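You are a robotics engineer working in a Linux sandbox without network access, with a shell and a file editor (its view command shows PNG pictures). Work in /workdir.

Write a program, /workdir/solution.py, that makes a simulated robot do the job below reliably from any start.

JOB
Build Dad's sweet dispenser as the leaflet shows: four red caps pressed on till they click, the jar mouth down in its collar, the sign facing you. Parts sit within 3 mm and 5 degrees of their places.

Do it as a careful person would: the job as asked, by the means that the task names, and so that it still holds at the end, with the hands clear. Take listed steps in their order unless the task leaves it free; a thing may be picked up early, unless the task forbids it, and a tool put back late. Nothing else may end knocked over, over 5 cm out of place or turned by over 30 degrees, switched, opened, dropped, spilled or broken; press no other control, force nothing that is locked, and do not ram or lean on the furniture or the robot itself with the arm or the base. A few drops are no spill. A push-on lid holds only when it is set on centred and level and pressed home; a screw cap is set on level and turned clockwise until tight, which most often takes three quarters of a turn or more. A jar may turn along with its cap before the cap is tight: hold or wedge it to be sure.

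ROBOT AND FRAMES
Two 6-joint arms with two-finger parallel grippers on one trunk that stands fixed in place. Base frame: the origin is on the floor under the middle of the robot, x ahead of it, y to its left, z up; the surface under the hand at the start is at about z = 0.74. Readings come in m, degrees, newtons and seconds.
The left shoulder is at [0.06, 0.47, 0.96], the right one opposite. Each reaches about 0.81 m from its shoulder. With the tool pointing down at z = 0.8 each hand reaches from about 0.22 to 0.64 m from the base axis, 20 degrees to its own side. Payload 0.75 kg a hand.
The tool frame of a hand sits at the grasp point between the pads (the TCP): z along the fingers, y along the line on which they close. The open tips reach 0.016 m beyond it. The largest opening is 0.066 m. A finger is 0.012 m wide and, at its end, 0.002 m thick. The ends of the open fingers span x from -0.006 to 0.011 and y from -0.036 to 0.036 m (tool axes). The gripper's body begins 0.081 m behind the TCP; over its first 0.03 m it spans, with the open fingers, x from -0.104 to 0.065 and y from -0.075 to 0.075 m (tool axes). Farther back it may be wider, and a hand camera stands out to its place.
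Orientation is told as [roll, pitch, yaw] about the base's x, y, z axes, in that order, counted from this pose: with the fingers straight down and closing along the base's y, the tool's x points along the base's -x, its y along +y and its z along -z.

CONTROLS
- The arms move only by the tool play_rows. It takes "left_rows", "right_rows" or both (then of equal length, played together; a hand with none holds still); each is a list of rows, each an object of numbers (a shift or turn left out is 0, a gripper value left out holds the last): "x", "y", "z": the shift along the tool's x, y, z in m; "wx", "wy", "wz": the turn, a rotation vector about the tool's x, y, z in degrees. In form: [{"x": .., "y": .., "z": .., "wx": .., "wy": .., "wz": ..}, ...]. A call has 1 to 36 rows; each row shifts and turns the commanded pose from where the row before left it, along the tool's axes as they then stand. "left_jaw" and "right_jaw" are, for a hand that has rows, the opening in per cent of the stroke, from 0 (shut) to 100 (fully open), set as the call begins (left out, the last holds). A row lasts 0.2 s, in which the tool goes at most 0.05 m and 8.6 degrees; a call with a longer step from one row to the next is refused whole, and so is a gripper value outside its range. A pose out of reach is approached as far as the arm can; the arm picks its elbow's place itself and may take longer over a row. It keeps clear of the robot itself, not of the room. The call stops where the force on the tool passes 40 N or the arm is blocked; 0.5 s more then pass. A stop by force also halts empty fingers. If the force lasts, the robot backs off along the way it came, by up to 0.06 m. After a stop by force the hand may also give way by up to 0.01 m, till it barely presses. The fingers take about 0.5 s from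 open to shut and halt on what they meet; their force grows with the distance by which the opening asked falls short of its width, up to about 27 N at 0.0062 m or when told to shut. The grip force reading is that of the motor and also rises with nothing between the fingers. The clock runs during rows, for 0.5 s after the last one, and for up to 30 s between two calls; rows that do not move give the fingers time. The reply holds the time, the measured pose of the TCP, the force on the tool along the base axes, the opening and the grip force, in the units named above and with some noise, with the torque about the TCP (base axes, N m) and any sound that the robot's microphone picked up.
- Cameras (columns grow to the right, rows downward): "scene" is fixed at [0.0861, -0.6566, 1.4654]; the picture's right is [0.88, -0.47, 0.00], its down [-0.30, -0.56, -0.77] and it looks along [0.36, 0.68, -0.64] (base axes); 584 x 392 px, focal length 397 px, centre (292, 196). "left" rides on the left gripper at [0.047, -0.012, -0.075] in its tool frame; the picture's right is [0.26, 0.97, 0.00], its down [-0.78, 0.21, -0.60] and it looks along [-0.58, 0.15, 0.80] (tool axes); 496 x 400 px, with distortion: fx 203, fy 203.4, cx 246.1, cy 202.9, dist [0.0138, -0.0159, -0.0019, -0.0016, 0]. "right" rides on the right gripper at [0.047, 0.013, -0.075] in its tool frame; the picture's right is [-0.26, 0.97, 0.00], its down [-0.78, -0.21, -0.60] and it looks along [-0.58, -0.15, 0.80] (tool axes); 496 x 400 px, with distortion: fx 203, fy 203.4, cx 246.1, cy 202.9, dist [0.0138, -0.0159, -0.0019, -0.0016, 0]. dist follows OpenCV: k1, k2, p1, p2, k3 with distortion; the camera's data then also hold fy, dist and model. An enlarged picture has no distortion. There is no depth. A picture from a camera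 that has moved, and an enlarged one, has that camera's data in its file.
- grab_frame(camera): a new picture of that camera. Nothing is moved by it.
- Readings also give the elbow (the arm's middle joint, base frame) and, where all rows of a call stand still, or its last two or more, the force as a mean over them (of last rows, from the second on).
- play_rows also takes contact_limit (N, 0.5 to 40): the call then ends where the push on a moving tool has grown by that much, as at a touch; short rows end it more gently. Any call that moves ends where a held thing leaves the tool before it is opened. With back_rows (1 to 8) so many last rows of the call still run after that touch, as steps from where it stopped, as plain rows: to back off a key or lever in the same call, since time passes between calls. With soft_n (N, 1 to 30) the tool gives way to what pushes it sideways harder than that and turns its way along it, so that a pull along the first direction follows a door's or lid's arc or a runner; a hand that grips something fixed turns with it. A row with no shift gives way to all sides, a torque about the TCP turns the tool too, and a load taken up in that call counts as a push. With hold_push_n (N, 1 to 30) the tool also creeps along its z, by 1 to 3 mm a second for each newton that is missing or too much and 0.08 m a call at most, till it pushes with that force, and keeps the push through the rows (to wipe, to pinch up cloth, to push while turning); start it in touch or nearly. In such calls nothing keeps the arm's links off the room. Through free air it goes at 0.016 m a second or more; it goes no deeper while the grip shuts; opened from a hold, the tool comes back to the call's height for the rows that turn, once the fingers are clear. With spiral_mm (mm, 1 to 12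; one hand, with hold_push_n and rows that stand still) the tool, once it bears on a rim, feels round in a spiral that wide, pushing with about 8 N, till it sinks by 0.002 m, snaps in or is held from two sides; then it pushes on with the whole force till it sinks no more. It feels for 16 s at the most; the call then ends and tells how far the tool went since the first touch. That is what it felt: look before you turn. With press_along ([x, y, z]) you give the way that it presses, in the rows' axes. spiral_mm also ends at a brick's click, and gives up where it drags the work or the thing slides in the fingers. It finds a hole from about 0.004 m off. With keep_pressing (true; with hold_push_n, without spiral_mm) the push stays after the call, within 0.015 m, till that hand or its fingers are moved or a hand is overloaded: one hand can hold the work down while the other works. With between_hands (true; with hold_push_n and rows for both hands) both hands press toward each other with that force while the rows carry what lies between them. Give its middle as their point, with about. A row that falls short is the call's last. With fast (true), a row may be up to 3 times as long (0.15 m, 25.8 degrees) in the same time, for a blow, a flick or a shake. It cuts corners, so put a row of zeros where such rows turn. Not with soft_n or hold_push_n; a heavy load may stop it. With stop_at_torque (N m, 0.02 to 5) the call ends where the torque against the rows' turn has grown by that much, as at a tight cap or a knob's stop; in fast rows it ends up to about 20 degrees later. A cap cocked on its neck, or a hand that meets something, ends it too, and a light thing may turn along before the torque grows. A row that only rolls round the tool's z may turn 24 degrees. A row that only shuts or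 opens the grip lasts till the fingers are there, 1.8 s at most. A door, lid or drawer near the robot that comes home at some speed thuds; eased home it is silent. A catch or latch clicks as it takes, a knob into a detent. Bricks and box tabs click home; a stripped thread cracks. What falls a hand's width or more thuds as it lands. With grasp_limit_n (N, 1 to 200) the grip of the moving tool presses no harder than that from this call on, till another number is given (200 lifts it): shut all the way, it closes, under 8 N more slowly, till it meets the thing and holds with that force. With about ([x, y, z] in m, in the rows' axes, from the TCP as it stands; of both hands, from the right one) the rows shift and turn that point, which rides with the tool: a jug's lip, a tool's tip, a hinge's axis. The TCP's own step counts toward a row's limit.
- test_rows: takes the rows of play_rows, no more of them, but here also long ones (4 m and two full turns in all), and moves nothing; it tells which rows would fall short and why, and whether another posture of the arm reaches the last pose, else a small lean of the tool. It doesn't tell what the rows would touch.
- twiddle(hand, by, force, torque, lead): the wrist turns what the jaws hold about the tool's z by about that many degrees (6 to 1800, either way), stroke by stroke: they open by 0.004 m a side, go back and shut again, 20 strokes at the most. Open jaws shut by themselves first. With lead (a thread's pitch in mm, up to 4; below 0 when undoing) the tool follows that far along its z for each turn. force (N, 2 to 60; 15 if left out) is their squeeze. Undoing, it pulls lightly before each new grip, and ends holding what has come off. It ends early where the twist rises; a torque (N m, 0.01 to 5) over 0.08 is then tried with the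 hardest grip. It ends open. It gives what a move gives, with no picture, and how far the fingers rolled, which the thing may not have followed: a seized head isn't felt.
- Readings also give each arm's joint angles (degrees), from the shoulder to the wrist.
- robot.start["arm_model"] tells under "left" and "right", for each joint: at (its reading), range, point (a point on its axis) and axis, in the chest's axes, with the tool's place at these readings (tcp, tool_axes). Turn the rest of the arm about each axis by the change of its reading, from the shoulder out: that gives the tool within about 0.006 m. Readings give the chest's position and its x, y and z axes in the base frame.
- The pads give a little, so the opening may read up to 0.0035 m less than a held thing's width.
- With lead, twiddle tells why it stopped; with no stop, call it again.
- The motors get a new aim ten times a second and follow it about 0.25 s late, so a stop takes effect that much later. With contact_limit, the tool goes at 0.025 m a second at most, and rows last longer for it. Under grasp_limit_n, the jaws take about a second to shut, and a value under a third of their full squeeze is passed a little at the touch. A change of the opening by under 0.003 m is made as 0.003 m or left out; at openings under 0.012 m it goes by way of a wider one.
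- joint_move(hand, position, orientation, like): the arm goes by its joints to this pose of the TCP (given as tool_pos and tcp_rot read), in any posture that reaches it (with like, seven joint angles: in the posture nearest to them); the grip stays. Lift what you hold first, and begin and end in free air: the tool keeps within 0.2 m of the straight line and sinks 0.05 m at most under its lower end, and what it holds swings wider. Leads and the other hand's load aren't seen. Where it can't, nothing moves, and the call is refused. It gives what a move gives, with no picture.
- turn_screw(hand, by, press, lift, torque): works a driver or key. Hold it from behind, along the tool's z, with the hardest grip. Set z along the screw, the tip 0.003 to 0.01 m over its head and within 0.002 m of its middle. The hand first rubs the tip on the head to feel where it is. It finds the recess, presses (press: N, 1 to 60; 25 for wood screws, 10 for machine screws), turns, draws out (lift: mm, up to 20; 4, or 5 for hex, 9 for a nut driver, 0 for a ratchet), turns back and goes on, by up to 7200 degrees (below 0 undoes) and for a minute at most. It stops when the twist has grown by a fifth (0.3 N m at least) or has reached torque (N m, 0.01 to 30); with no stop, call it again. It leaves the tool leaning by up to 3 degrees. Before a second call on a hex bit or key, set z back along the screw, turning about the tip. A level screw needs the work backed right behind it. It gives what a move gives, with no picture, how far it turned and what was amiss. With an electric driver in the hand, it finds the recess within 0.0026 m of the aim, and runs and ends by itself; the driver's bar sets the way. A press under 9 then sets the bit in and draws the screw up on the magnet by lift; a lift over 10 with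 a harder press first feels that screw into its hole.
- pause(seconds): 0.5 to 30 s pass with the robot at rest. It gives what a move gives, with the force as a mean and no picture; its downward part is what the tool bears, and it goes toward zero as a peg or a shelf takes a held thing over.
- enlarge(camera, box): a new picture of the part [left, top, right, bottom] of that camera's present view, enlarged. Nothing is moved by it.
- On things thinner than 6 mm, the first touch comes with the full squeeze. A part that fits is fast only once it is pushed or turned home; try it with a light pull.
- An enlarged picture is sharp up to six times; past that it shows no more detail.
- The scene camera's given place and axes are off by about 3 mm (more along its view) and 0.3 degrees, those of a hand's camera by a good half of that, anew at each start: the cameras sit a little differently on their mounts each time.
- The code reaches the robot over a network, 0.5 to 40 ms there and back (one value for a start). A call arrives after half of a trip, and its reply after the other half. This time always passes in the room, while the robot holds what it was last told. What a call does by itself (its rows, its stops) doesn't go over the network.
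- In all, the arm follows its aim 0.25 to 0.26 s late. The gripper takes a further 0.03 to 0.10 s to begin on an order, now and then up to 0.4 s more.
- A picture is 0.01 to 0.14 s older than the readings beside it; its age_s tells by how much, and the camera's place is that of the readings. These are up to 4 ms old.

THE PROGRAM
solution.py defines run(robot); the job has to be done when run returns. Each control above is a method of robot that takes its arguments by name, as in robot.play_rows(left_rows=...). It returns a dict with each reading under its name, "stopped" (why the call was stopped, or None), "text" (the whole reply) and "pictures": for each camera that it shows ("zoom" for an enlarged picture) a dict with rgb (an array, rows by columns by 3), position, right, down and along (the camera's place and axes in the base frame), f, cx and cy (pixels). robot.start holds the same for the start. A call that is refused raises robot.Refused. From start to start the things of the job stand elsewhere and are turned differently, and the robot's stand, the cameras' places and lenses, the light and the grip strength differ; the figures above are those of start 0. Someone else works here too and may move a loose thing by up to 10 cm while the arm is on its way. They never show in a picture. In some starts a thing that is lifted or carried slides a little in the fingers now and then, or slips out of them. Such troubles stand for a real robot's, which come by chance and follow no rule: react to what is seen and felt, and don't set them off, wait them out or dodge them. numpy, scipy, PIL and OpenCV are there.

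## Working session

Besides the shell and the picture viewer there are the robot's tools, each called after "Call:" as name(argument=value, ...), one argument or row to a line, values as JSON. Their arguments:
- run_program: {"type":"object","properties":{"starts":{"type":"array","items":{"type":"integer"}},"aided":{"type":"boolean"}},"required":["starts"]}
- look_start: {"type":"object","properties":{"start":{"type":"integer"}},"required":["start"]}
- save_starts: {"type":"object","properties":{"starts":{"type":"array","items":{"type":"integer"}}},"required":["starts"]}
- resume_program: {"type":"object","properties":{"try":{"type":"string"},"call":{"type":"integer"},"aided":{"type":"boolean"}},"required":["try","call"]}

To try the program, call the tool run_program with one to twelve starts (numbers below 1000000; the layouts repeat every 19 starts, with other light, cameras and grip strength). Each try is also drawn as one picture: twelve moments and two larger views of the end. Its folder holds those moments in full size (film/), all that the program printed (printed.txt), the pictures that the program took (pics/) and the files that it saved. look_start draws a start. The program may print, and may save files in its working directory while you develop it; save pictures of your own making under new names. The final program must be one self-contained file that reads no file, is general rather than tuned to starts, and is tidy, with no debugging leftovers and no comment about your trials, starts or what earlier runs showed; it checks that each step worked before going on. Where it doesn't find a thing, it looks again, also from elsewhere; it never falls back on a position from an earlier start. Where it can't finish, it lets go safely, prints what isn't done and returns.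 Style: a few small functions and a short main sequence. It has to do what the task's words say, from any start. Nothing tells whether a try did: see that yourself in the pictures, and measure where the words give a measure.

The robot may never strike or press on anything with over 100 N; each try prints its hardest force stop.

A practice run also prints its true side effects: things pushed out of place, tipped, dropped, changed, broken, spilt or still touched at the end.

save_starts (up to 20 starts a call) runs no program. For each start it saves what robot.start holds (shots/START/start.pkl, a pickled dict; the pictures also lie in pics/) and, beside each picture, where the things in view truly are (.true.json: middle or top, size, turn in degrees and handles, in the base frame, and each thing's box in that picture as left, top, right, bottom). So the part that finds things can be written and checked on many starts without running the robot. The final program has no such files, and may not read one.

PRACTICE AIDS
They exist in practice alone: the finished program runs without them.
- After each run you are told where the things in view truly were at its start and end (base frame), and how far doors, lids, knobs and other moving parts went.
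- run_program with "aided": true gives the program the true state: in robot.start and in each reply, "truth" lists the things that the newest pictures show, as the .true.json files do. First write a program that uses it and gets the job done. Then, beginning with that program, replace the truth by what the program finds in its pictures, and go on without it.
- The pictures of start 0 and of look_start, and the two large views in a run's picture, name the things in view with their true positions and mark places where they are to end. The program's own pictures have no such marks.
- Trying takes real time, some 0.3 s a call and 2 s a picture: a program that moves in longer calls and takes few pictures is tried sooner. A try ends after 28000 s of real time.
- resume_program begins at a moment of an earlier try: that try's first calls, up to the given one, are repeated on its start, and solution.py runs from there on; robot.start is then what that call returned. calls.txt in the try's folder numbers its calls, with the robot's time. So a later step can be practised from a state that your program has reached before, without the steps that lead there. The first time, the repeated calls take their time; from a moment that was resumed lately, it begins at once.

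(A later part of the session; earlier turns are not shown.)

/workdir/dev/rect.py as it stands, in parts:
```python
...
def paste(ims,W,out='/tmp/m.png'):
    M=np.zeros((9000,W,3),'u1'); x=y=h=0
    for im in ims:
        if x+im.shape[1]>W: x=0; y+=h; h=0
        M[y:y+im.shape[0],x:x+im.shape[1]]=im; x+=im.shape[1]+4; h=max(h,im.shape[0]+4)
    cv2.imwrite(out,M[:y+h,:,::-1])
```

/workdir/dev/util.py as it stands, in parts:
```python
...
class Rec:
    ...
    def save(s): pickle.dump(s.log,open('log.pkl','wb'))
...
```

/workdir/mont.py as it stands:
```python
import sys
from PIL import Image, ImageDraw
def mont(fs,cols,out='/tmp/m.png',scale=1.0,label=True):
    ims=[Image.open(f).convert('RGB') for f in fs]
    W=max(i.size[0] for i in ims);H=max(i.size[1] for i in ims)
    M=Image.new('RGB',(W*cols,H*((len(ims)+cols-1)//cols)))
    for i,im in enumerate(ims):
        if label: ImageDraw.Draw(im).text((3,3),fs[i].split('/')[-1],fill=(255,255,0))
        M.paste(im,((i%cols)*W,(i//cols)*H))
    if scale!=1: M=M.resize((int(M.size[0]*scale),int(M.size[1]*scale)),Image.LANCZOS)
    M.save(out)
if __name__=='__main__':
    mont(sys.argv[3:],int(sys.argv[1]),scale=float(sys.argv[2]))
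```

Call:
run_program(
  starts=[130,131,132,133,134,135,136,137,138,139],
)

```text
start 130: the program ran to its end; ended at 1486 s after 792 calls; force stops 0; side effects: none; picture: runs/053_start130/film.png
truly, at the start (base frame, m): oak dispenser base middle [0.492, 0.011, 0.759], turned -92.0 degrees; sweet chute middle [0.495, 0.225, 0.765], turned -90.0 degrees; grooved side board middle [0.495, 0.34, 0.816], turned -90.0 degrees; grooved side board middle [0.495, 0.41, 0.816], turned -90.0 degrees; dosing drum middle [0.349, 0.258, 0.773], turned -90.0 degrees; dispenser panel middle [0.53, -0.27, 0.78], turned -90.0 degrees; acrylic pane middle [0.53, -0.362, 0.78], turned -90.0 degrees; collared top plate middle [0.35, -0.19, 0.759], turned -90.0 degrees; upturned glass jar middle [0.327, -0.37, 0.793], turned -62.0 degrees; sweet dish middle [0.368, 0.402, 0.755], turned -63.0 degrees; chalkboard sign middle [0.53, -0.178, 0.773], turned -90.0 degrees; dowel cap middle [0.46, -0.162, 0.754], turned -90.0 degrees; dowel cap middle [0.417, -0.271, 0.754], turned -55.0 degrees; dowel cap middle [0.46, -0.222, 0.754], turned -90.0 degrees; dowel cap middle [0.421, -0.362, 0.754], turned -57.0 degrees; fittings tray middle [0.425, -0.27, 0.751], turned -90.0 degrees
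truly, at the end (base frame, m): oak dispenser base middle [0.363, 0.018, 0.759], turned -90.0 degrees; sweet chute middle [0.389, 0.018, 0.789], turned -90.0 degrees; grooved side board middle [0.388, 0.052, 0.824], turned -90.0 degrees; grooved side board middle [0.388, -0.016, 0.824], turned 90.0 degrees; dosing drum middle [0.388, 0.011, 0.844], turned -90.0 degrees; acrylic pane middle [0.354, 0.018, 0.84], turned 90.0 degrees; collared top plate middle [0.388, 0.018, 0.883], turned -91.0 degrees; upturned glass jar middle [0.389, 0.016, 0.929], turned 89.0 degrees; sweet dish middle [0.311, 0.017, 0.774], turned 11.0 degrees; chalkboard sign middle [0.301, -0.048, 0.783], turned -90.0 degrees; dowel cap middle [0.368, -0.016, 0.89], turned 178.0 degrees; dowel cap middle [0.368, 0.052, 0.89], turned 172.0 degrees; dowel cap middle [0.408, -0.016, 0.89], turned 29.0 degrees; dowel cap middle [0.408, 0.052, 0.89], turned -162.0 degrees; woodwork tray middle [0.424, 0.31, 0.759], turned -90.0 degrees; fittings tray middle [0.425, -0.27, 0.751], turned -90.0 degrees
Mishap: the left arm was stopped: stopped in row 8 (left hand): the held thing left the tool; the commanded pose is now the measured one
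The dispenser is built.

start 131: the program ran to its end; ended at 1634 s after 853 calls; force stops 0; side effects: none; picture: runs/053_start131/film.png
truly, at the start (base frame, m): oak dispenser base middle [0.557, -0.095, 0.759], turned -92.0 degrees; sweet chute middle [0.545, 0.125, 0.765], turned -90.0 degrees; grooved side board middle [0.545, 0.24, 0.816], turned -90.0 degrees; grooved side board middle [0.545, 0.31, 0.816], turned -90.0 degrees; dosing drum middle [0.399, 0.157, 0.773], turned -90.0 degrees; dispenser panel middle [0.576, -0.371, 0.78], turned -91.0 degrees; acrylic pane middle [0.575, -0.463, 0.78], turned -91.0 degrees; collared top plate middle [0.398, -0.288, 0.759], turned -91.0 degrees; upturned glass jar middle [0.385, -0.442, 0.793], turned -91.0 degrees; sweet dish middle [0.42, 0.29, 0.755], turned 16.0 degrees; chalkboard sign middle [0.578, -0.279, 0.773], turned -91.0 degrees; dowel cap middle [0.508, -0.261, 0.754], turned -91.0 degrees; dowel cap middle [0.481, -0.453, 0.754], turned -58.0 degrees; dowel cap middle [0.507, -0.321, 0.754], turned -91.0 degrees; dowel cap middle [0.437, -0.45, 0.754], turned 71.0 degrees; fittings tray middle [0.471, -0.369, 0.751], turned -91.0 degrees
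truly, at the end (base frame, m): oak dispenser base middle [0.363, -0.052, 0.759], turned -90.0 degrees; sweet chute middle [0.388, -0.053, 0.789], turned -90.0 degrees; grooved side board middle [0.388, -0.018, 0.824], turned -90.0 degrees; grooved side board middle [0.388, -0.086, 0.824], turned 90.0 degrees; dosing drum middle [0.387, -0.06, 0.844], turned -90.0 degrees; acrylic pane middle [0.354, -0.052, 0.84], turned 89.0 degrees; collared top plate middle [0.388, -0.052, 0.883], turned 89.0 degrees; upturned glass jar middle [0.387, -0.051, 0.929], turned 89.0 degrees; sweet dish middle [0.312, -0.052, 0.774], turned -45.0 degrees; chalkboard sign middle [0.3, -0.117, 0.783], turned -90.0 degrees; dowel cap middle [0.368, -0.086, 0.89], turned 149.0 degrees; dowel cap middle [0.408, -0.019, 0.89], turned -150.0 degrees; dowel cap middle [0.368, -0.018, 0.89], turned -140.0 degrees; dowel cap middle [0.408, -0.087, 0.89], turned 26.0 degrees; fittings tray middle [0.471, -0.369, 0.751], turned -91.0 degrees
The dispenser is built.

start 132: the program ran to its end; ended at 2418 s after 1182 calls; force stops 0; side effects: none; picture: runs/053_start132/film.png
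truly, at the start (base frame, m): oak dispenser base middle [0.544, -0.026, 0.759], turned 77.0 degrees; sweet chute middle [0.545, 0.175, 0.765], turned -90.0 degrees; grooved side board middle [0.545, 0.29, 0.816], turned -90.0 degrees; grooved side board middle [0.545, 0.36, 0.816], turned -90.0 degrees; dosing drum middle [0.399, 0.208, 0.773], turned -90.0 degrees; dispenser panel middle [0.58, -0.32, 0.78], turned -90.0 degrees; acrylic pane middle [0.58, -0.412, 0.78], turned -90.0 degrees; collared top plate middle [0.399, -0.279, 0.759], turned -139.0 degrees; upturned glass jar middle [0.36, -0.39, 0.793], turned -180.0 degrees; sweet dish middle [0.425, 0.329, 0.755], turned -30.0 degrees; chalkboard sign middle [0.58, -0.228, 0.773], turned -90.0 degrees; dowel cap middle [0.51, -0.212, 0.754], turned -90.0 degrees; dowel cap middle [0.51, -0.392, 0.754], turned -90.0 degrees; dowel cap middle [0.51, -0.272, 0.754], turned -90.0 degrees; dowel cap middle [0.494, -0.353, 0.754], turned 150.0 degrees; fittings tray middle [0.475, -0.32, 0.751], turned -90.0 degrees
truly, at the end (base frame, m): oak dispenser base middle [0.363, -0.001, 0.759], turned -91.0 degrees; sweet chute middle [0.388, -0.002, 0.789], turned -91.0 degrees; grooved side board middle [0.388, -0.036, 0.824], turned 89.0 degrees; grooved side board middle [0.388, 0.032, 0.824], turned -91.0 degrees; dosing drum middle [0.388, -0.009, 0.844], turned -91.0 degrees; acrylic pane middle [0.354, -0.002, 0.84], turned 89.0 degrees; collared top plate middle [0.387, -0.003, 0.883], turned 89.0 degrees; upturned glass jar middle [0.386, -0.004, 0.929], turned -179.0 degrees; sweet dish middle [0.312, 0.0, 0.774], turned -107.0 degrees; chalkboard sign middle [0.301, -0.067, 0.783], turned -91.0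 degrees; dowel cap middle [0.368, -0.036, 0.89], turned -76.0 degrees; dowel cap middle [0.408, 0.032, 0.89], turned 89.0 degrees; dowel cap middle [0.408, -0.036, 0.89], turned -46.0 degrees; dowel cap middle [0.368, 0.032, 0.89], turned 26.0 degrees
Mishap: the right arm was stopped: stopped in row 6 (right hand): the held thing left the tool; the commanded pose is now the measured one
Mishap: something is in the way of the right hand
Mishap: the jar does not go in
Mishap: the dish is not where it was
The dispenser is built.

start 133: the program ran to its end; ended at 1616 s after 856 calls; force stops 0; side effects: none; picture: runs/053_start133/film.png
truly, at the start (base frame, m): oak dispenser base middle [0.556, 0.034, 0.759], turned -95.0 degrees; sweet chute middle [0.545, 0.225, 0.765], turned -90.0 degrees; grooved side board middle [0.545, 0.34, 0.816], turned -90.0 degrees; grooved side board middle [0.545, 0.41, 0.816], turned -90.0 degrees; dosing drum middle [0.399, 0.258, 0.773], turned -90.0 degrees; dispenser panel middle [0.57, -0.27, 0.78], turned -91.0 degrees; acrylic pane middle [0.567, -0.362, 0.78], turned -91.0 degrees; collared top plate middle [0.385, -0.237, 0.759], turned -4.0 degrees; upturned glass jar middle [0.375, -0.371, 0.793], turned 89.0 degrees; sweet dish middle [0.382, 0.488, 0.749], turned -94.0 degrees; chalkboard sign middle [0.572, -0.178, 0.773], turned -91.0 degrees; dowel cap middle [0.502, -0.16, 0.754], turned -91.0 degrees; dowel cap middle [0.457, -0.304, 0.754], turned 67.0 degrees; dowel cap middle [0.501, -0.22, 0.754], turned -91.0 degrees; dowel cap middle [0.476, -0.351, 0.754], turned 119.0 degrees; fittings tray middle [0.465, -0.267, 0.751], turned -91.0 degrees
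truly, at the end (base frame, m): oak dispenser base middle [0.365, 0.008, 0.759], turned -91.0 degrees; sweet chute middle [0.391, 0.007, 0.789], turned -91.0 degrees; grooved side board middle [0.39, -0.026, 0.824], turned 89.0 degrees; grooved side board middle [0.391, 0.042, 0.824], turned -91.0 degrees; dosing drum middle [0.391, 0.001, 0.844], turned -91.0 degrees; acrylic pane middle [0.357, 0.009, 0.84], turned 89.0 degrees; collared top plate middle [0.391, 0.008, 0.883], turned 89.0 degrees; upturned glass jar middle [0.393, 0.008, 0.929], turned -92.0 degrees; sweet dish middle [0.315, 0.008, 0.774], turned 146.0 degrees; chalkboard sign middle [0.302, -0.057, 0.783], turned -91.0 degrees; dowel cap middle [0.41, -0.027, 0.89], turned 15.0 degrees; dowel cap middle [0.411, 0.041, 0.89], turned -38.0 degrees; dowel cap middle [0.37, -0.026, 0.89], turned -49.0 degrees; dowel cap middle [0.371, 0.042, 0.89], turned -21.0 degrees; woodwork tray middle [0.475, 0.31, 0.759], turned -90.0 degrees
The dispenser is built.

start 134: the program ran to its end; ended at 1638 s after 859 calls; force stops 0; side effects: none; picture: runs/053_start134/film.png
truly, at the start (base frame, m): oak dispenser base middle [0.553, 0.0, 0.759], turned -90.0 degrees; sweet chute middle [0.545, 0.225, 0.765], turned -90.0 degrees; grooved side board middle [0.545, 0.34, 0.816], turned -90.0 degrees; grooved side board middle [0.545, 0.41, 0.816], turned -90.0 degrees; dosing drum middle [0.399, 0.257, 0.773], turned -90.0 degrees; dispenser panel middle [0.58, -0.27, 0.78], turned -90.0 degrees; acrylic pane middle [0.58, -0.362, 0.78], turned -90.0 degrees; collared top plate middle [0.402, -0.218, 0.759], turned 30.0 degrees; upturned glass jar middle [0.419, -0.362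, 0.793], turned -16.0 degrees; sweet dish middle [0.383, 0.409, 0.755], turned -122.0 degrees; chalkboard sign middle [0.58, -0.178, 0.773], turned -90.0 degrees; dowel cap middle [0.51, -0.162, 0.754], turned -90.0 degrees; dowel cap middle [0.483, -0.322, 0.754], turned -179.0 degrees; dowel cap middle [0.51, -0.222, 0.754], turned -90.0 degrees; dowel cap middle [0.51, -0.282, 0.754], turned -90.0 degrees; fittings tray middle [0.475, -0.27, 0.751], turned -90.0 degrees
truly, at the end (base frame, m): oak dispenser base middle [0.359, 0.016, 0.759], turned -93.0 degrees; sweet chute middle [0.384, 0.015, 0.789], turned -93.0 degrees; grooved side board middle [0.382, -0.019, 0.824], turned 87.0 degrees; grooved side board middle [0.386, 0.049, 0.824], turned -93.0 degrees; dosing drum middle [0.384, 0.009, 0.844], turned -93.0 degrees; acrylic pane middle [0.35, 0.017, 0.84], turned -93.0 degrees; collared top plate middle [0.385, 0.016, 0.883], turned -93.0 degrees; upturned glass jar middle [0.383, 0.015, 0.929], turned -91.0 degrees; sweet dish middle [0.309, 0.019, 0.774], turned 161.0 degrees; chalkboard sign middle [0.294, -0.047, 0.783], turned -93.0 degrees; dowel cap middle [0.402, -0.02, 0.89], turned 12.0 degrees; dowel cap middle [0.366, 0.05, 0.89], turned 47.0 degrees; dowel cap middle [0.362, -0.018, 0.89], turned -14.0 degrees; dowel cap middle [0.406, 0.048, 0.89], turned 75.0 degrees; woodwork tray middle [0.473, 0.31, 0.759], turned -90.0 degrees
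Mishap: the cap 4 is not where it was
The dispenser is built.

start 135: the program ran to its end; ended at 1591 s after 816 calls; force stops 0; side effects: none; picture: runs/053_start135/film.png
truly, at the start (base frame, m): oak dispenser base middle [0.479, -0.019, 0.759], turned -100.0 degrees; sweet chute middle [0.497, 0.184, 0.765], turned -90.0 degrees; grooved side board middle [0.496, 0.299, 0.816], turned -90.0 degrees; grooved side board middle [0.496, 0.369, 0.816], turned -90.0 degrees; dosing drum middle [0.351, 0.216, 0.773], turned -90.0 degrees; dispenser panel middle [0.527, -0.329, 0.78], turned -93.0 degrees; acrylic pane middle [0.523, -0.421, 0.78], turned -93.0 degrees; collared top plate middle [0.365, -0.25, 0.759], turned -73.0 degrees; upturned glass jar middle [0.323, -0.439, 0.793], turned 107.0 degrees; sweet dish middle [0.332, 0.445, 0.749], turned -95.0 degrees; chalkboard sign middle [0.532, -0.237, 0.773], turned -93.0 degrees; dowel cap middle [0.463, -0.218, 0.754], turned -93.0 degrees; dowel cap middle [0.431, -0.351, 0.754], turned -120.0 degrees; dowel cap middle [0.46, -0.278, 0.754], turned -93.0 degrees; dowel cap middle [0.391, -0.384, 0.754], turned 55.0 degrees; woodwork tray middle [0.427, 0.268, 0.759], turned -90.0 degrees
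truly, at the end (base frame, m): oak dispenser base middle [0.371, 0.005, 0.759], turned -91.0 degrees; sweet chute middle [0.396, 0.004, 0.789], turned -91.0 degrees; grooved side board middle [0.395, -0.03, 0.824], turned 89.0 degrees; grooved side board middle [0.396, 0.038, 0.824], turned -91.0 degrees; dosing drum middle [0.395, -0.003, 0.844], turned -91.0 degrees; acrylic pane middle [0.362, 0.005, 0.84], turned 89.0 degrees; collared top plate middle [0.397, 0.005, 0.883], turned 89.0 degrees; upturned glass jar middle [0.395, 0.004, 0.929], turned 89.0 degrees; sweet dish middle [0.32, 0.004, 0.774], turned -4.0 degrees; chalkboard sign middle [0.308, -0.061, 0.783], turned -91.0 degrees; dowel cap middle [0.375, -0.029, 0.89], turned 143.0 degrees; dowel cap middle [0.416, 0.038, 0.89], turned 134.0 degrees; dowel cap middle [0.376, 0.039, 0.89], turned 147.0 degrees; dowel cap middle [0.415, -0.03, 0.89], turned -20.0 degrees; fittings tray middle [0.423, -0.324, 0.751], turned -93.0 degrees; woodwork tray middle [0.426, 0.268, 0.759], turned -90.0 degrees
The dispenser is built.

start 136: the program ran to its end; ended at 1595 s after 872 calls; force stops 0; side effects: none; picture: runs/053_start136/film.png
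truly, at the start (base frame, m): oak dispenser base middle [0.537, -0.095, 0.759], turned -92.0 degrees; sweet chute middle [0.545, 0.125, 0.765], turned -90.0 degrees; grooved side board middle [0.545, 0.24, 0.816], turned -90.0 degrees; grooved side board middle [0.545, 0.31, 0.816], turned -90.0 degrees; dosing drum middle [0.399, 0.157, 0.773], turned -90.0 degrees; dispenser panel middle [0.58, -0.37, 0.78], turned -90.0 degrees; acrylic pane middle [0.58, -0.462, 0.78], turned -90.0 degrees; collared top plate middle [0.422, -0.326, 0.759], turned -56.0 degrees; upturned glass jar middle [0.396, -0.43, 0.793], turned -84.0 degrees; sweet dish middle [0.446, 0.327, 0.755], turned 37.0 degrees; chalkboard sign middle [0.58, -0.278, 0.773], turned -90.0 degrees; dowel cap middle [0.51, -0.262, 0.754], turned -90.0 degrees; dowel cap middle [0.453, -0.419, 0.754], turned 13.0 degrees; dowel cap middle [0.51, -0.322, 0.754], turned -90.0 degrees; dowel cap middle [0.51, -0.382, 0.754], turned -90.0 degrees; fittings tray middle [0.475, -0.37, 0.751], turned -90.0 degrees
truly, at the end (base frame, m): oak dispenser base middle [0.364, -0.05, 0.759], turned -90.0 degrees; sweet chute middle [0.389, -0.051, 0.789], turned -90.0 degrees; grooved side board middle [0.389, -0.084, 0.824], turned 90.0 degrees; grooved side board middle [0.389, -0.016, 0.824], turned -90.0 degrees; dosing drum middle [0.389, -0.058, 0.844], turned -90.0 degrees; acrylic pane middle [0.355, -0.05, 0.84], turned 90.0 degrees; collared top plate middle [0.389, -0.051, 0.883], turned 90.0 degrees; upturned glass jar middle [0.388, -0.051, 0.929], turned 90.0 degrees; sweet dish middle [0.313, -0.051, 0.774], turned 125.0 degrees; chalkboard sign middle [0.303, -0.116, 0.783], turned -90.0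 degrees; dowel cap middle [0.409, -0.084, 0.89], turned 13.0 degrees; dowel cap middle [0.409, -0.016, 0.89], turned -150.0 degrees; dowel cap middle [0.369, -0.084, 0.89], turned 168.0 degrees; dowel cap middle [0.369, -0.017, 0.89], turned -121.0 degrees; fittings tray middle [0.475, -0.37, 0.751], turned -90.0 degrees
The dispenser is built.

start 137: the program ran to its end; ended at 1600 s after 775 calls; force stops 0; side effects: none; picture: runs/053_start137/film.png
truly, at the start (base frame, m): oak dispenser base middle [0.437, -0.026, 0.759], turned -87.0 degrees; sweet chute middle [0.445, 0.175, 0.765], turned -90.0 degrees; grooved side board middle [0.445, 0.29, 0.816], turned -90.0 degrees; grooved side board middle [0.445, 0.36, 0.816], turned -90.0 degrees; dosing drum middle [0.299, 0.208, 0.773], turned -90.0 degrees; dispenser panel middle [0.481, -0.32, 0.78], turned -91.0 degrees; acrylic pane middle [0.479, -0.412, 0.78], turned -91.0 degrees; collared top plate middle [0.334, -0.226, 0.759], turned 161.0 degrees; upturned glass jar middle [0.293, -0.33, 0.793], turned 111.0 degrees; sweet dish middle [0.3, 0.355, 0.755], turned -90.0 degrees; chalkboard sign middle [0.483, -0.228, 0.773], turned -91.0 degrees; dowel cap middle [0.414, -0.21, 0.754], turned -91.0 degrees; dowel cap middle [0.383, -0.38, 0.754], turned 8.0 degrees; dowel cap middle [0.412, -0.27, 0.754], turned -91.0 degrees; dowel cap middle [0.393, -0.325, 0.754], turned -37.0 degrees; woodwork tray middle [0.375, 0.26, 0.759], turned -90.0 degrees
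truly, at the end (base frame, m): oak dispenser base middle [0.366, -0.003, 0.759], turned -90.0 degrees; sweet chute middle [0.392, -0.004, 0.789], turned -90.0 degrees; grooved side board middle [0.392, -0.038, 0.824], turned 90.0 degrees; grooved side board middle [0.391, 0.03, 0.824], turned -90.0 degrees; dosing drum middle [0.391, -0.011, 0.844], turned -89.0 degrees; dispenser panel middle [0.425, -0.003, 0.84], turned 91.0 degrees; acrylic pane middle [0.358, -0.003, 0.84], turned 91.0 degrees; collared top plate middle [0.391, -0.004, 0.883], turned -90.0 degrees; upturned glass jar middle [0.39, -0.005, 0.929], turned 90.0 degrees; sweet dish middle [0.316, -0.004, 0.774], turned 0.0 degrees; chalkboard sign middle [0.303, -0.07, 0.783], turned -90.0 degrees; dowel cap middle [0.372, -0.038, 0.89], turned 161.0 degrees; dowel cap middle [0.371, 0.031, 0.89], turned -116.0 degrees; dowel cap middle [0.412, -0.038, 0.89], turned -153.0 degrees; dowel cap middle [0.411, 0.03, 0.89], turned -145.0 degrees; fittings tray middle [0.378, -0.317, 0.751], turned -92.0 degrees
The dispenser is built.

start 138: the program ran to its end; ended at 3068 s after 1561 calls; force stops 0; side effects: none; picture: runs/053_start138/film.png
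truly, at the start (base frame, m): oak dispenser base middle [0.511, -0.135, 0.759], turned -77.0 degrees; sweet chute middle [0.545, 0.075, 0.765], turned -90.0 degrees; grooved side board middle [0.545, 0.19, 0.816], turned -90.0 degrees; grooved side board middle [0.545, 0.26, 0.816], turned -90.0 degrees; dosing drum middle [0.399, 0.107, 0.773], turned -90.0 degrees; dispenser panel middle [0.58, -0.42, 0.78], turned -90.0 degrees; acrylic pane middle [0.58, -0.512, 0.78], turned -90.0 degrees; collared top plate middle [0.4, -0.34, 0.759], turned -90.0 degrees; upturned glass jar middle [0.389, -0.537, 0.793], turned 179.0 degrees; sweet dish middle [0.44, 0.276, 0.755], turned -158.0 degrees; chalkboard sign middle [0.58, -0.328, 0.773], turned -90.0 degrees; dowel cap middle [0.51, -0.312, 0.754], turned -90.0 degrees; dowel cap middle [0.51, -0.492, 0.754], turned -90.0 degrees; dowel cap middle [0.51, -0.372, 0.754], turned -90.0 degrees; dowel cap middle [0.505, -0.453, 0.754], turned -23.0 degrees; fittings tray middle [0.475, -0.42, 0.751], turned -90.0 degrees
truly, at the end (base frame, m): oak dispenser base middle [0.365, -0.101, 0.759], turned -90.0 degrees; sweet chute middle [0.39, -0.102, 0.789], turned -90.0 degrees; grooved side board middle [0.39, -0.135, 0.824], turned 90.0 degrees; grooved side board middle [0.39, -0.067, 0.824], turned -90.0 degrees; dosing drum middle [0.39, -0.11, 0.844], turned -90.0 degrees; acrylic pane middle [0.356, -0.101, 0.84], turned -90.0 degrees; collared top plate middle [0.391, -0.102, 0.883], turned 90.0 degrees; upturned glass jar middle [0.39, -0.537, 0.793], turned 179.0 degrees; sweet dish middle [0.44, 0.276, 0.755], turned -158.0 degrees; chalkboard sign middle [0.582, -0.328, 0.773], turned -90.0 degrees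; dowel cap middle [0.527, -0.246, 0.748], turned 167.0 degrees; dowel cap middle [0.41, -0.067, 0.89], turned 30.0 degrees; dowel cap middle [0.41, -0.135, 0.89], turned -43.0 degrees; dowel cap middle [0.37, -0.067, 0.89], turned 154.0 degrees; fittings tray middle [0.477, -0.42, 0.751], turned -90.0 degrees
Mishap: the cap 4 is not in its place
Mishap: the cap 4 does not go in
Mishap: the cap 4 does not go in
Mishap: the cap 4 does not go in
Mishap: the cap 4 does not go in
Mishap: the cap 4 does not go in
Mishap: the cap 4 does not go in
Stopped: the cap 4 does not go in
Not in place: cap 4, jar, dish, sign

start 139: the program ran to its end; ended at 1608 s after 838 calls; force stops 0; side effects: none; picture: runs/053_start139/film.png
truly, at the start (base frame, m): oak dispenser base middle [0.484, 0.076, 0.759], turned -87.0 degrees; sweet chute middle [0.495, 0.275, 0.765], turned -90.0 degrees; grooved side board middle [0.495, 0.39, 0.816], turned -90.0 degrees; grooved side board middle [0.495, 0.46, 0.816], turned -90.0 degrees; dosing drum middle [0.349, 0.308, 0.773], turned -90.0 degrees; dispenser panel middle [0.53, -0.22, 0.78], turned -90.0 degrees; acrylic pane middle [0.53, -0.312, 0.78], turned -90.0 degrees; collared top plate middle [0.35, -0.14, 0.759], turned -90.0 degrees; upturned glass jar middle [0.308, -0.236, 0.793], turned 68.0 degrees; sweet dish middle [0.35, 0.455, 0.755], turned -90.0 degrees; chalkboard sign middle [0.53, -0.128, 0.773], turned -90.0 degrees; dowel cap middle [0.46, -0.112, 0.754], turned -90.0 degrees; dowel cap middle [0.403, -0.216, 0.754], turned -48.0 degrees; dowel cap middle [0.46, -0.172, 0.754], turned -90.0 degrees; dowel cap middle [0.406, -0.292, 0.754], turned -173.0 degrees; fittings tray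 middle [0.425, -0.22, 0.751], turned -90.0 degrees
truly, at the end (base frame, m): oak dispenser base middle [0.366, 0.047, 0.759], turned -90.0 degrees; sweet chute middle [0.392, 0.046, 0.789], turned -90.0 degrees; grooved side board middle [0.391, 0.081, 0.824], turned -90.0 degrees; grooved side board middle [0.391, 0.013, 0.824], turned 90.0 degrees; dosing drum middle [0.392, 0.039, 0.844], turned -90.0 degrees; acrylic pane middle [0.358, 0.047, 0.84], turned -90.0 degrees; collared top plate middle [0.391, 0.048, 0.883], turned -90.0 degrees; upturned glass jar middle [0.39, 0.048, 0.929], turned 1.0 degrees; sweet dish middle [0.316, 0.046, 0.774], turned 0.0 degrees; chalkboard sign middle [0.306, -0.019, 0.783], turned -90.0 degrees; dowel cap middle [0.371, 0.013, 0.89], turned -30.0 degrees; dowel cap middle [0.371, 0.081, 0.89], turned 179.0 degrees; dowel cap middle [0.411, 0.013, 0.89], turned -60.0 degrees; dowel cap middle [0.411, 0.081, 0.89], turned -23.0 degrees; woodwork tray middle [0.424, 0.36, 0.759], turned -90.0 degrees
The dispenser is built.
```

```bash
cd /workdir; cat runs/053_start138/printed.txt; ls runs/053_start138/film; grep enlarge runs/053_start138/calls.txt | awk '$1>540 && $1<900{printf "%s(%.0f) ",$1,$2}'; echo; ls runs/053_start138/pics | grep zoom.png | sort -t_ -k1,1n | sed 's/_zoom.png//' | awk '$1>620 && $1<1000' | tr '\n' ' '
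```

```text
Mishap: the cap 4 is not in its place
Mishap: the cap 4 does not go in
Mishap: the cap 4 does not go in
Mishap: the cap 4 does not go in
Mishap: the cap 4 does not go in
Mishap: the cap 4 does not go in
Mishap: the cap 4 does not go in
Stopped: the cap 4 does not go in
Not in place: cap 4, jar, dish, sign
00_0s.png
01_67s.png
02_152s.png
03_312s.png
04_478s.png
05_736s.png
06_1014s.png
07_1249s.png
08_1539s.png
09_2101s.png
10_2582s.png
11_3068s.png
546(1098) 549(1111) 550(1111) 552(1113) 553(1114) 566(1147) 567(1147) 576(1160) 577(1160) 588(1184) 595(1194) 599(1208) 600(1208) 602(1211) 603(1211) 616(1249) 617(1249) 626(1264) 627(1264) 636(1285) 643(1294) 646(1306) 647(1306) 649(1308) 650(1308) 662(1337) 663(1337) 671(1349) 672(1349) 682(1370) 689(1379) 692(1393) 693(1393) 695(1396) 696(1396) 706(1409) 707(1409) 713(1420) 714(1420) 725(1435) 726(1435) 736(1457) 738(1461) 740(1466) 744(1478) 751(1487) 754(1497) 755(1497) 757(1500) 758(1500) 776(1539) 777(1539) 781(1544) 782(1544) 800(1590) 801(1590) 805(1596) 806(1596) 808(1598) 809(1598) 828(1641) 829(1641) 833(1646) 834(1646) 856(1699) 857(1699) 861(1706) 862(1706) 864(1707) 865(1707) 884(1751) 885(1751) 889(1756) 890(1756) 
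628 629 640 648 652 653 655 656 670 671 680 681 690 697 700 701 703 704 717 718 726 727 737 744 748 749 751 752 762 763 769 770 781 782 792 795 797 801 808 811 812 814 815 834 835 839 840 858 859 863 864 866 867 887 888 892 893 915 916 920 921 924 925 944 945 949 950 960 982 989 992 993 995 996 
```

View /workdir/runs/053_start138/film.png

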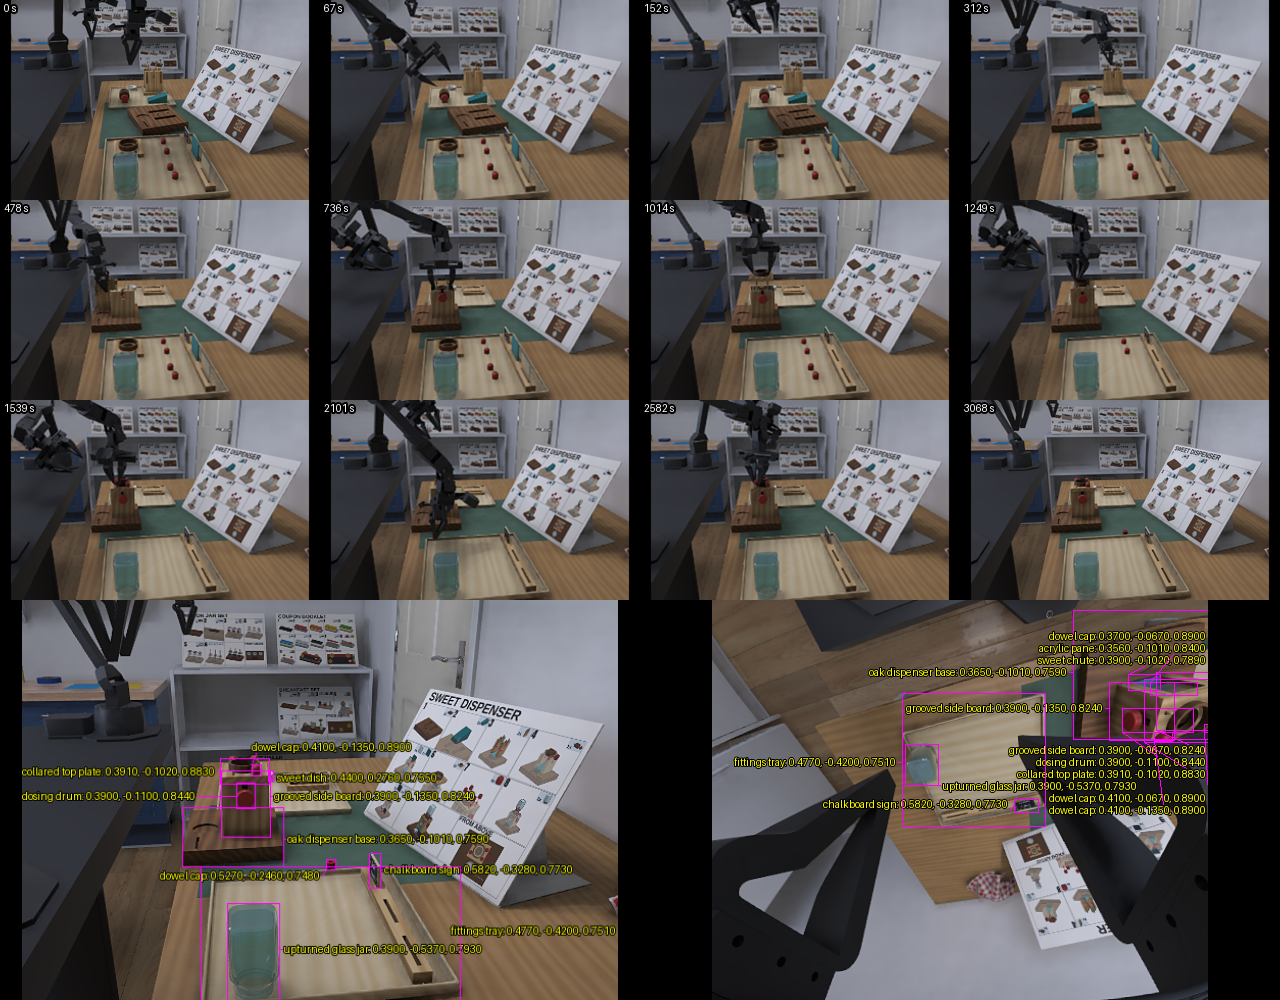

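```bash
cd /workdir && awk '$1>=682 && $1<=760' runs/053_start138/calls.txt | awk '{printf "%s:%.1f%s ",$1,$2-p,($4=="enlarge"?"P":""); p=$2}'; python3 mont.py 4 0.9 runs/053_start138/pics/{737,744,751,752,762,763,769,770,781,782,792,795,797,801,808,812}_zoom.png
```

```text
682:1369.7P 683:1.6 684:1.5 685:1.3 686:1.4 687:1.3 688:2.4 689:0.0P 690:7.1 691:6.8 692:0.1P 693:0.0P 694:2.6 695:0.0P 696:0.0P 697:2.0 698:1.4 699:1.3 700:1.3 701:1.4 702:1.3 703:1.4 704:1.3 705:1.3 706:0.1P 707:0.0P 708:2.0 709:3.3 710:3.4 711:1.3 712:1.4 713:0.0P 714:0.0P 715:2.2 716:1.5 717:1.4 718:1.3 719:1.4 720:1.3 721:1.1 722:1.4 723:2.2 724:1.3 725:0.0P 726:0.1P 727:1.3 728:1.4 729:3.9 730:1.2 731:1.1 732:1.4 733:6.4 734:1.1 735:4.4 736:0.0P 737:3.8 738:0.0P 739:5.0 740:0.0P 741:9.4 742:0.7 743:1.4 744:0.0P 745:1.5 746:1.5 747:1.4 748:1.3 749:1.3 750:2.4 751:0.0P 752:3.7 753:6.6 754:0.0P 755:0.0P 756:2.2 757:0.0P 758:0.0P 759:1.7 760:1.3 
```

View /tmp/m.png

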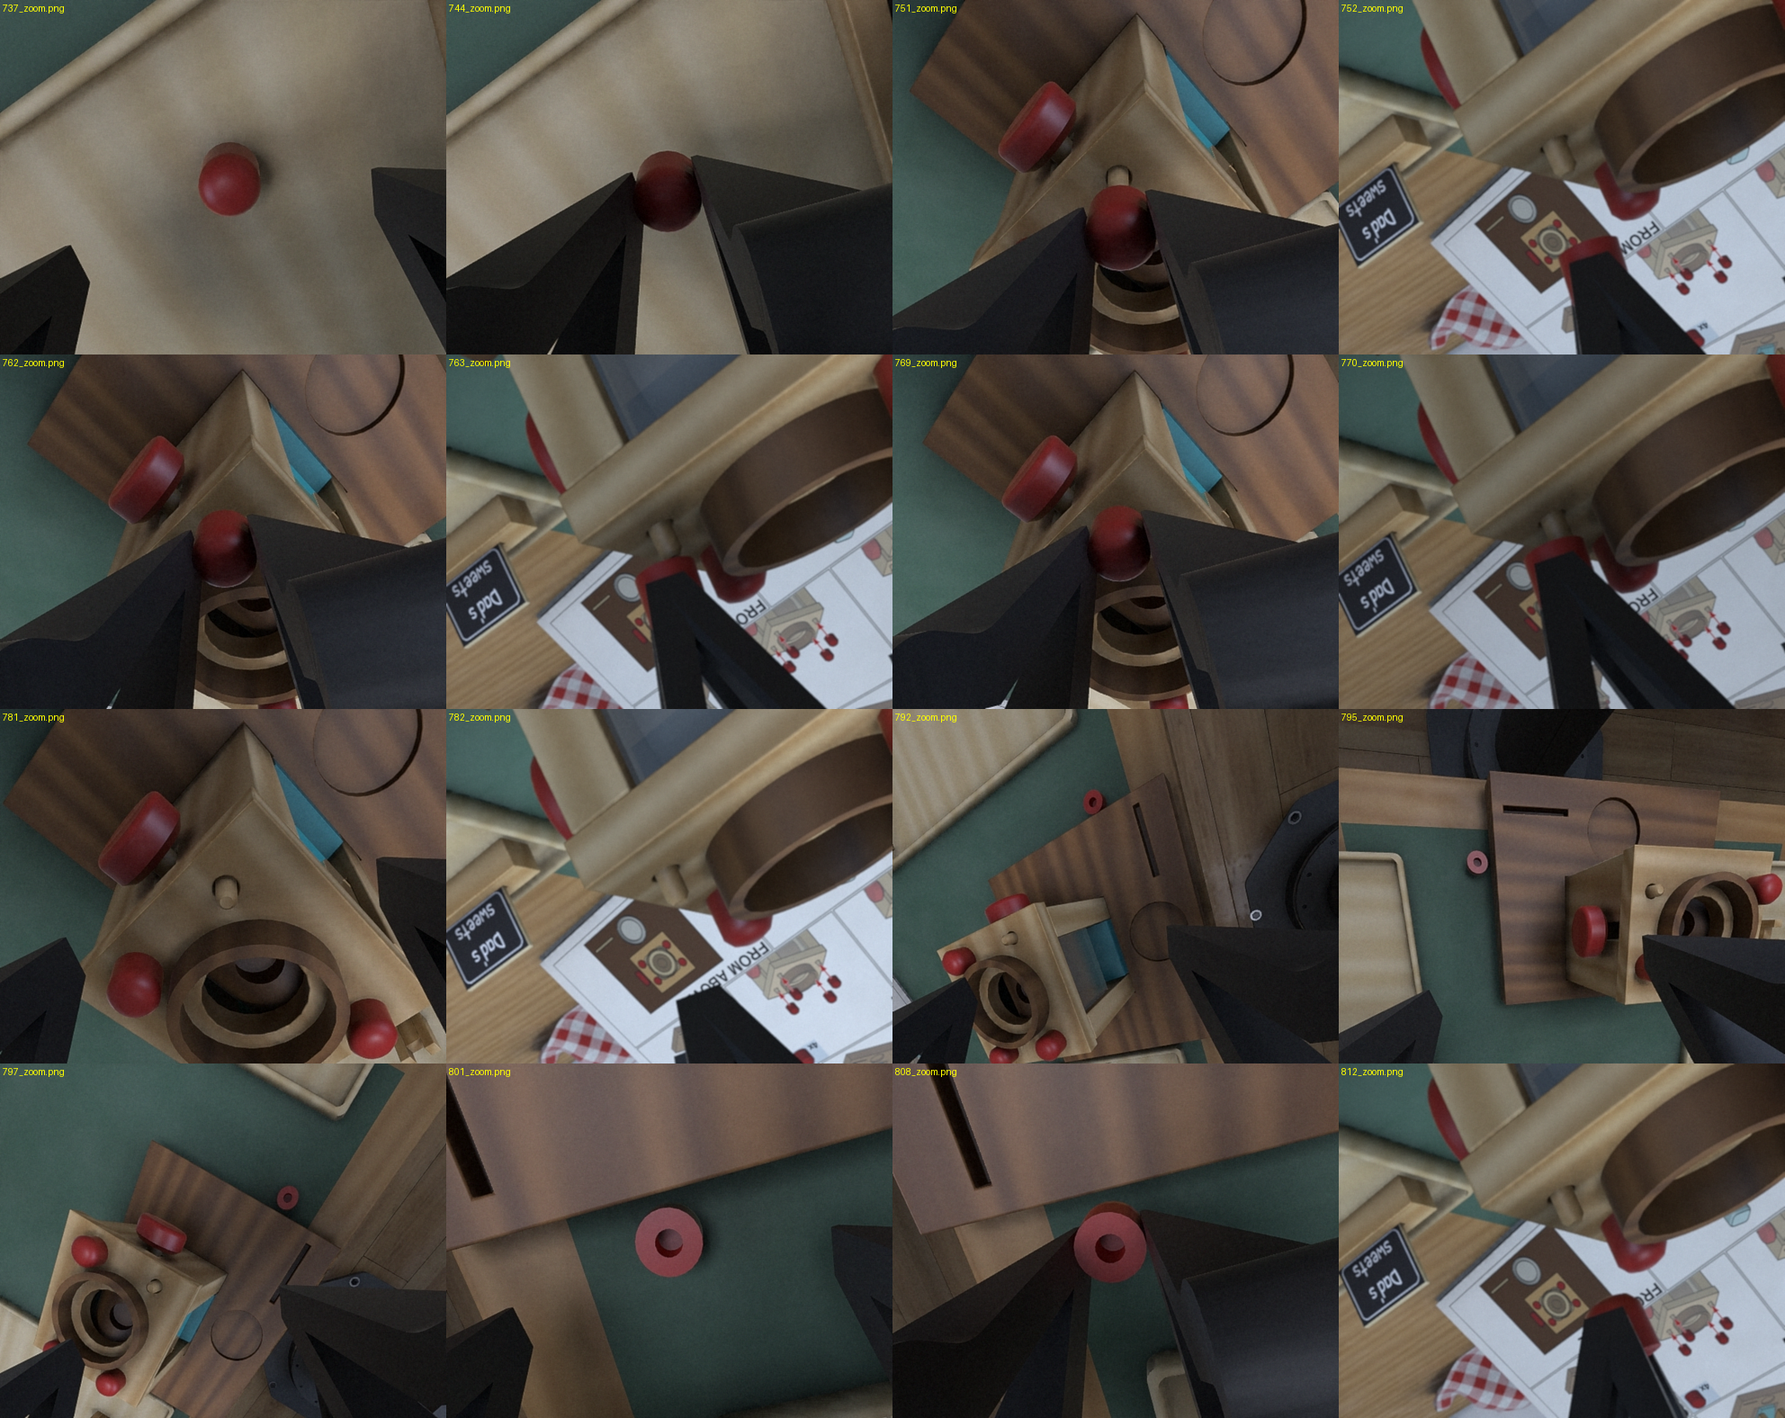

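```bash
cd /workdir && python3 - <<'E'
from PIL import Image,ImageDraw
P='runs/053_start138/pics/%03d_zoom.png'
ims=[]
for n,c in ((752,(248,200)),(763,(248,210)),(770,(248,210)),(769,(250,210)),(704,(248,200)),(718,(248,200)),(727,(248,200)),(726,(248,200))):
    im=Image.open(P%n).convert('RGB').crop((c[0]-90,c[1]-90,c[0]+90,c[1]+90)).resize((450,450),Image.BICUBIC).point(lambda v:int(255*(v/255)**.65)); ImageDraw.Draw(im).text((4,4),str(n),fill='yellow'); ims.append(im)
M=Image.new('RGB',(1800,900))
for k,im in enumerate(ims): M.paste(im,((k%4)*450,(k//4)*450))
M.save('/tmp/m.png')
E
for r in runs/044_start{100,102,108,110}; do awk '/plan cap/{on=1} /plan jar/{on=0} on' $r/log.txt | grep -E "lowest|watch|press|TEXT|inspect" | awk '/lowest/{printf "\nlow %s",$3} /watch/{printf " w%s",$NF} /press/{printf " p%s",$3} /TEXT/{printf " SND"} /inspect/{printf " INSP"}'; done
```

```text
 w36.1 w20.6 w3.7 w1.0 p4 p7 SND p10 w37.8 w17.9 w7.7 w21.4 w28.3 w21.9 w4.2 w2.4 SND p4 w38.7 w17.2 w2.6 w1.9 p4 SND p7 w35.5 w18.4 w4.9 w1.5 p4 SND p7 w24.5 w16.2 w5.6 w1.9 p4 SND p7 w32.2 w21.3 w4.9 w1.4 p4 SND p7 w32.5 w17.7 w4.5 w1.7 p4 SND p7 w43.3 w11.4 w5.2 w1.6 SND p4 w40.2 w18.9 w4.3 SND w32.9 w23.7 w4.3 w1.8 p4 p7 SND p10 w39.2 w20.6 w3.5 w1.2 SND p4 w39.2 w22.0 w5.1 w1.4 SND p4 w38.2 w22.1 w4.3 w1.6 SND p4 w47.3 w14.2 w5.0 w1.4 p4 SND p7 w36.9 w19.5 w5.0 w2.3 p4 SND p7 w34.3 w21.4 w4.8 w1.8 p4 SND p7
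```

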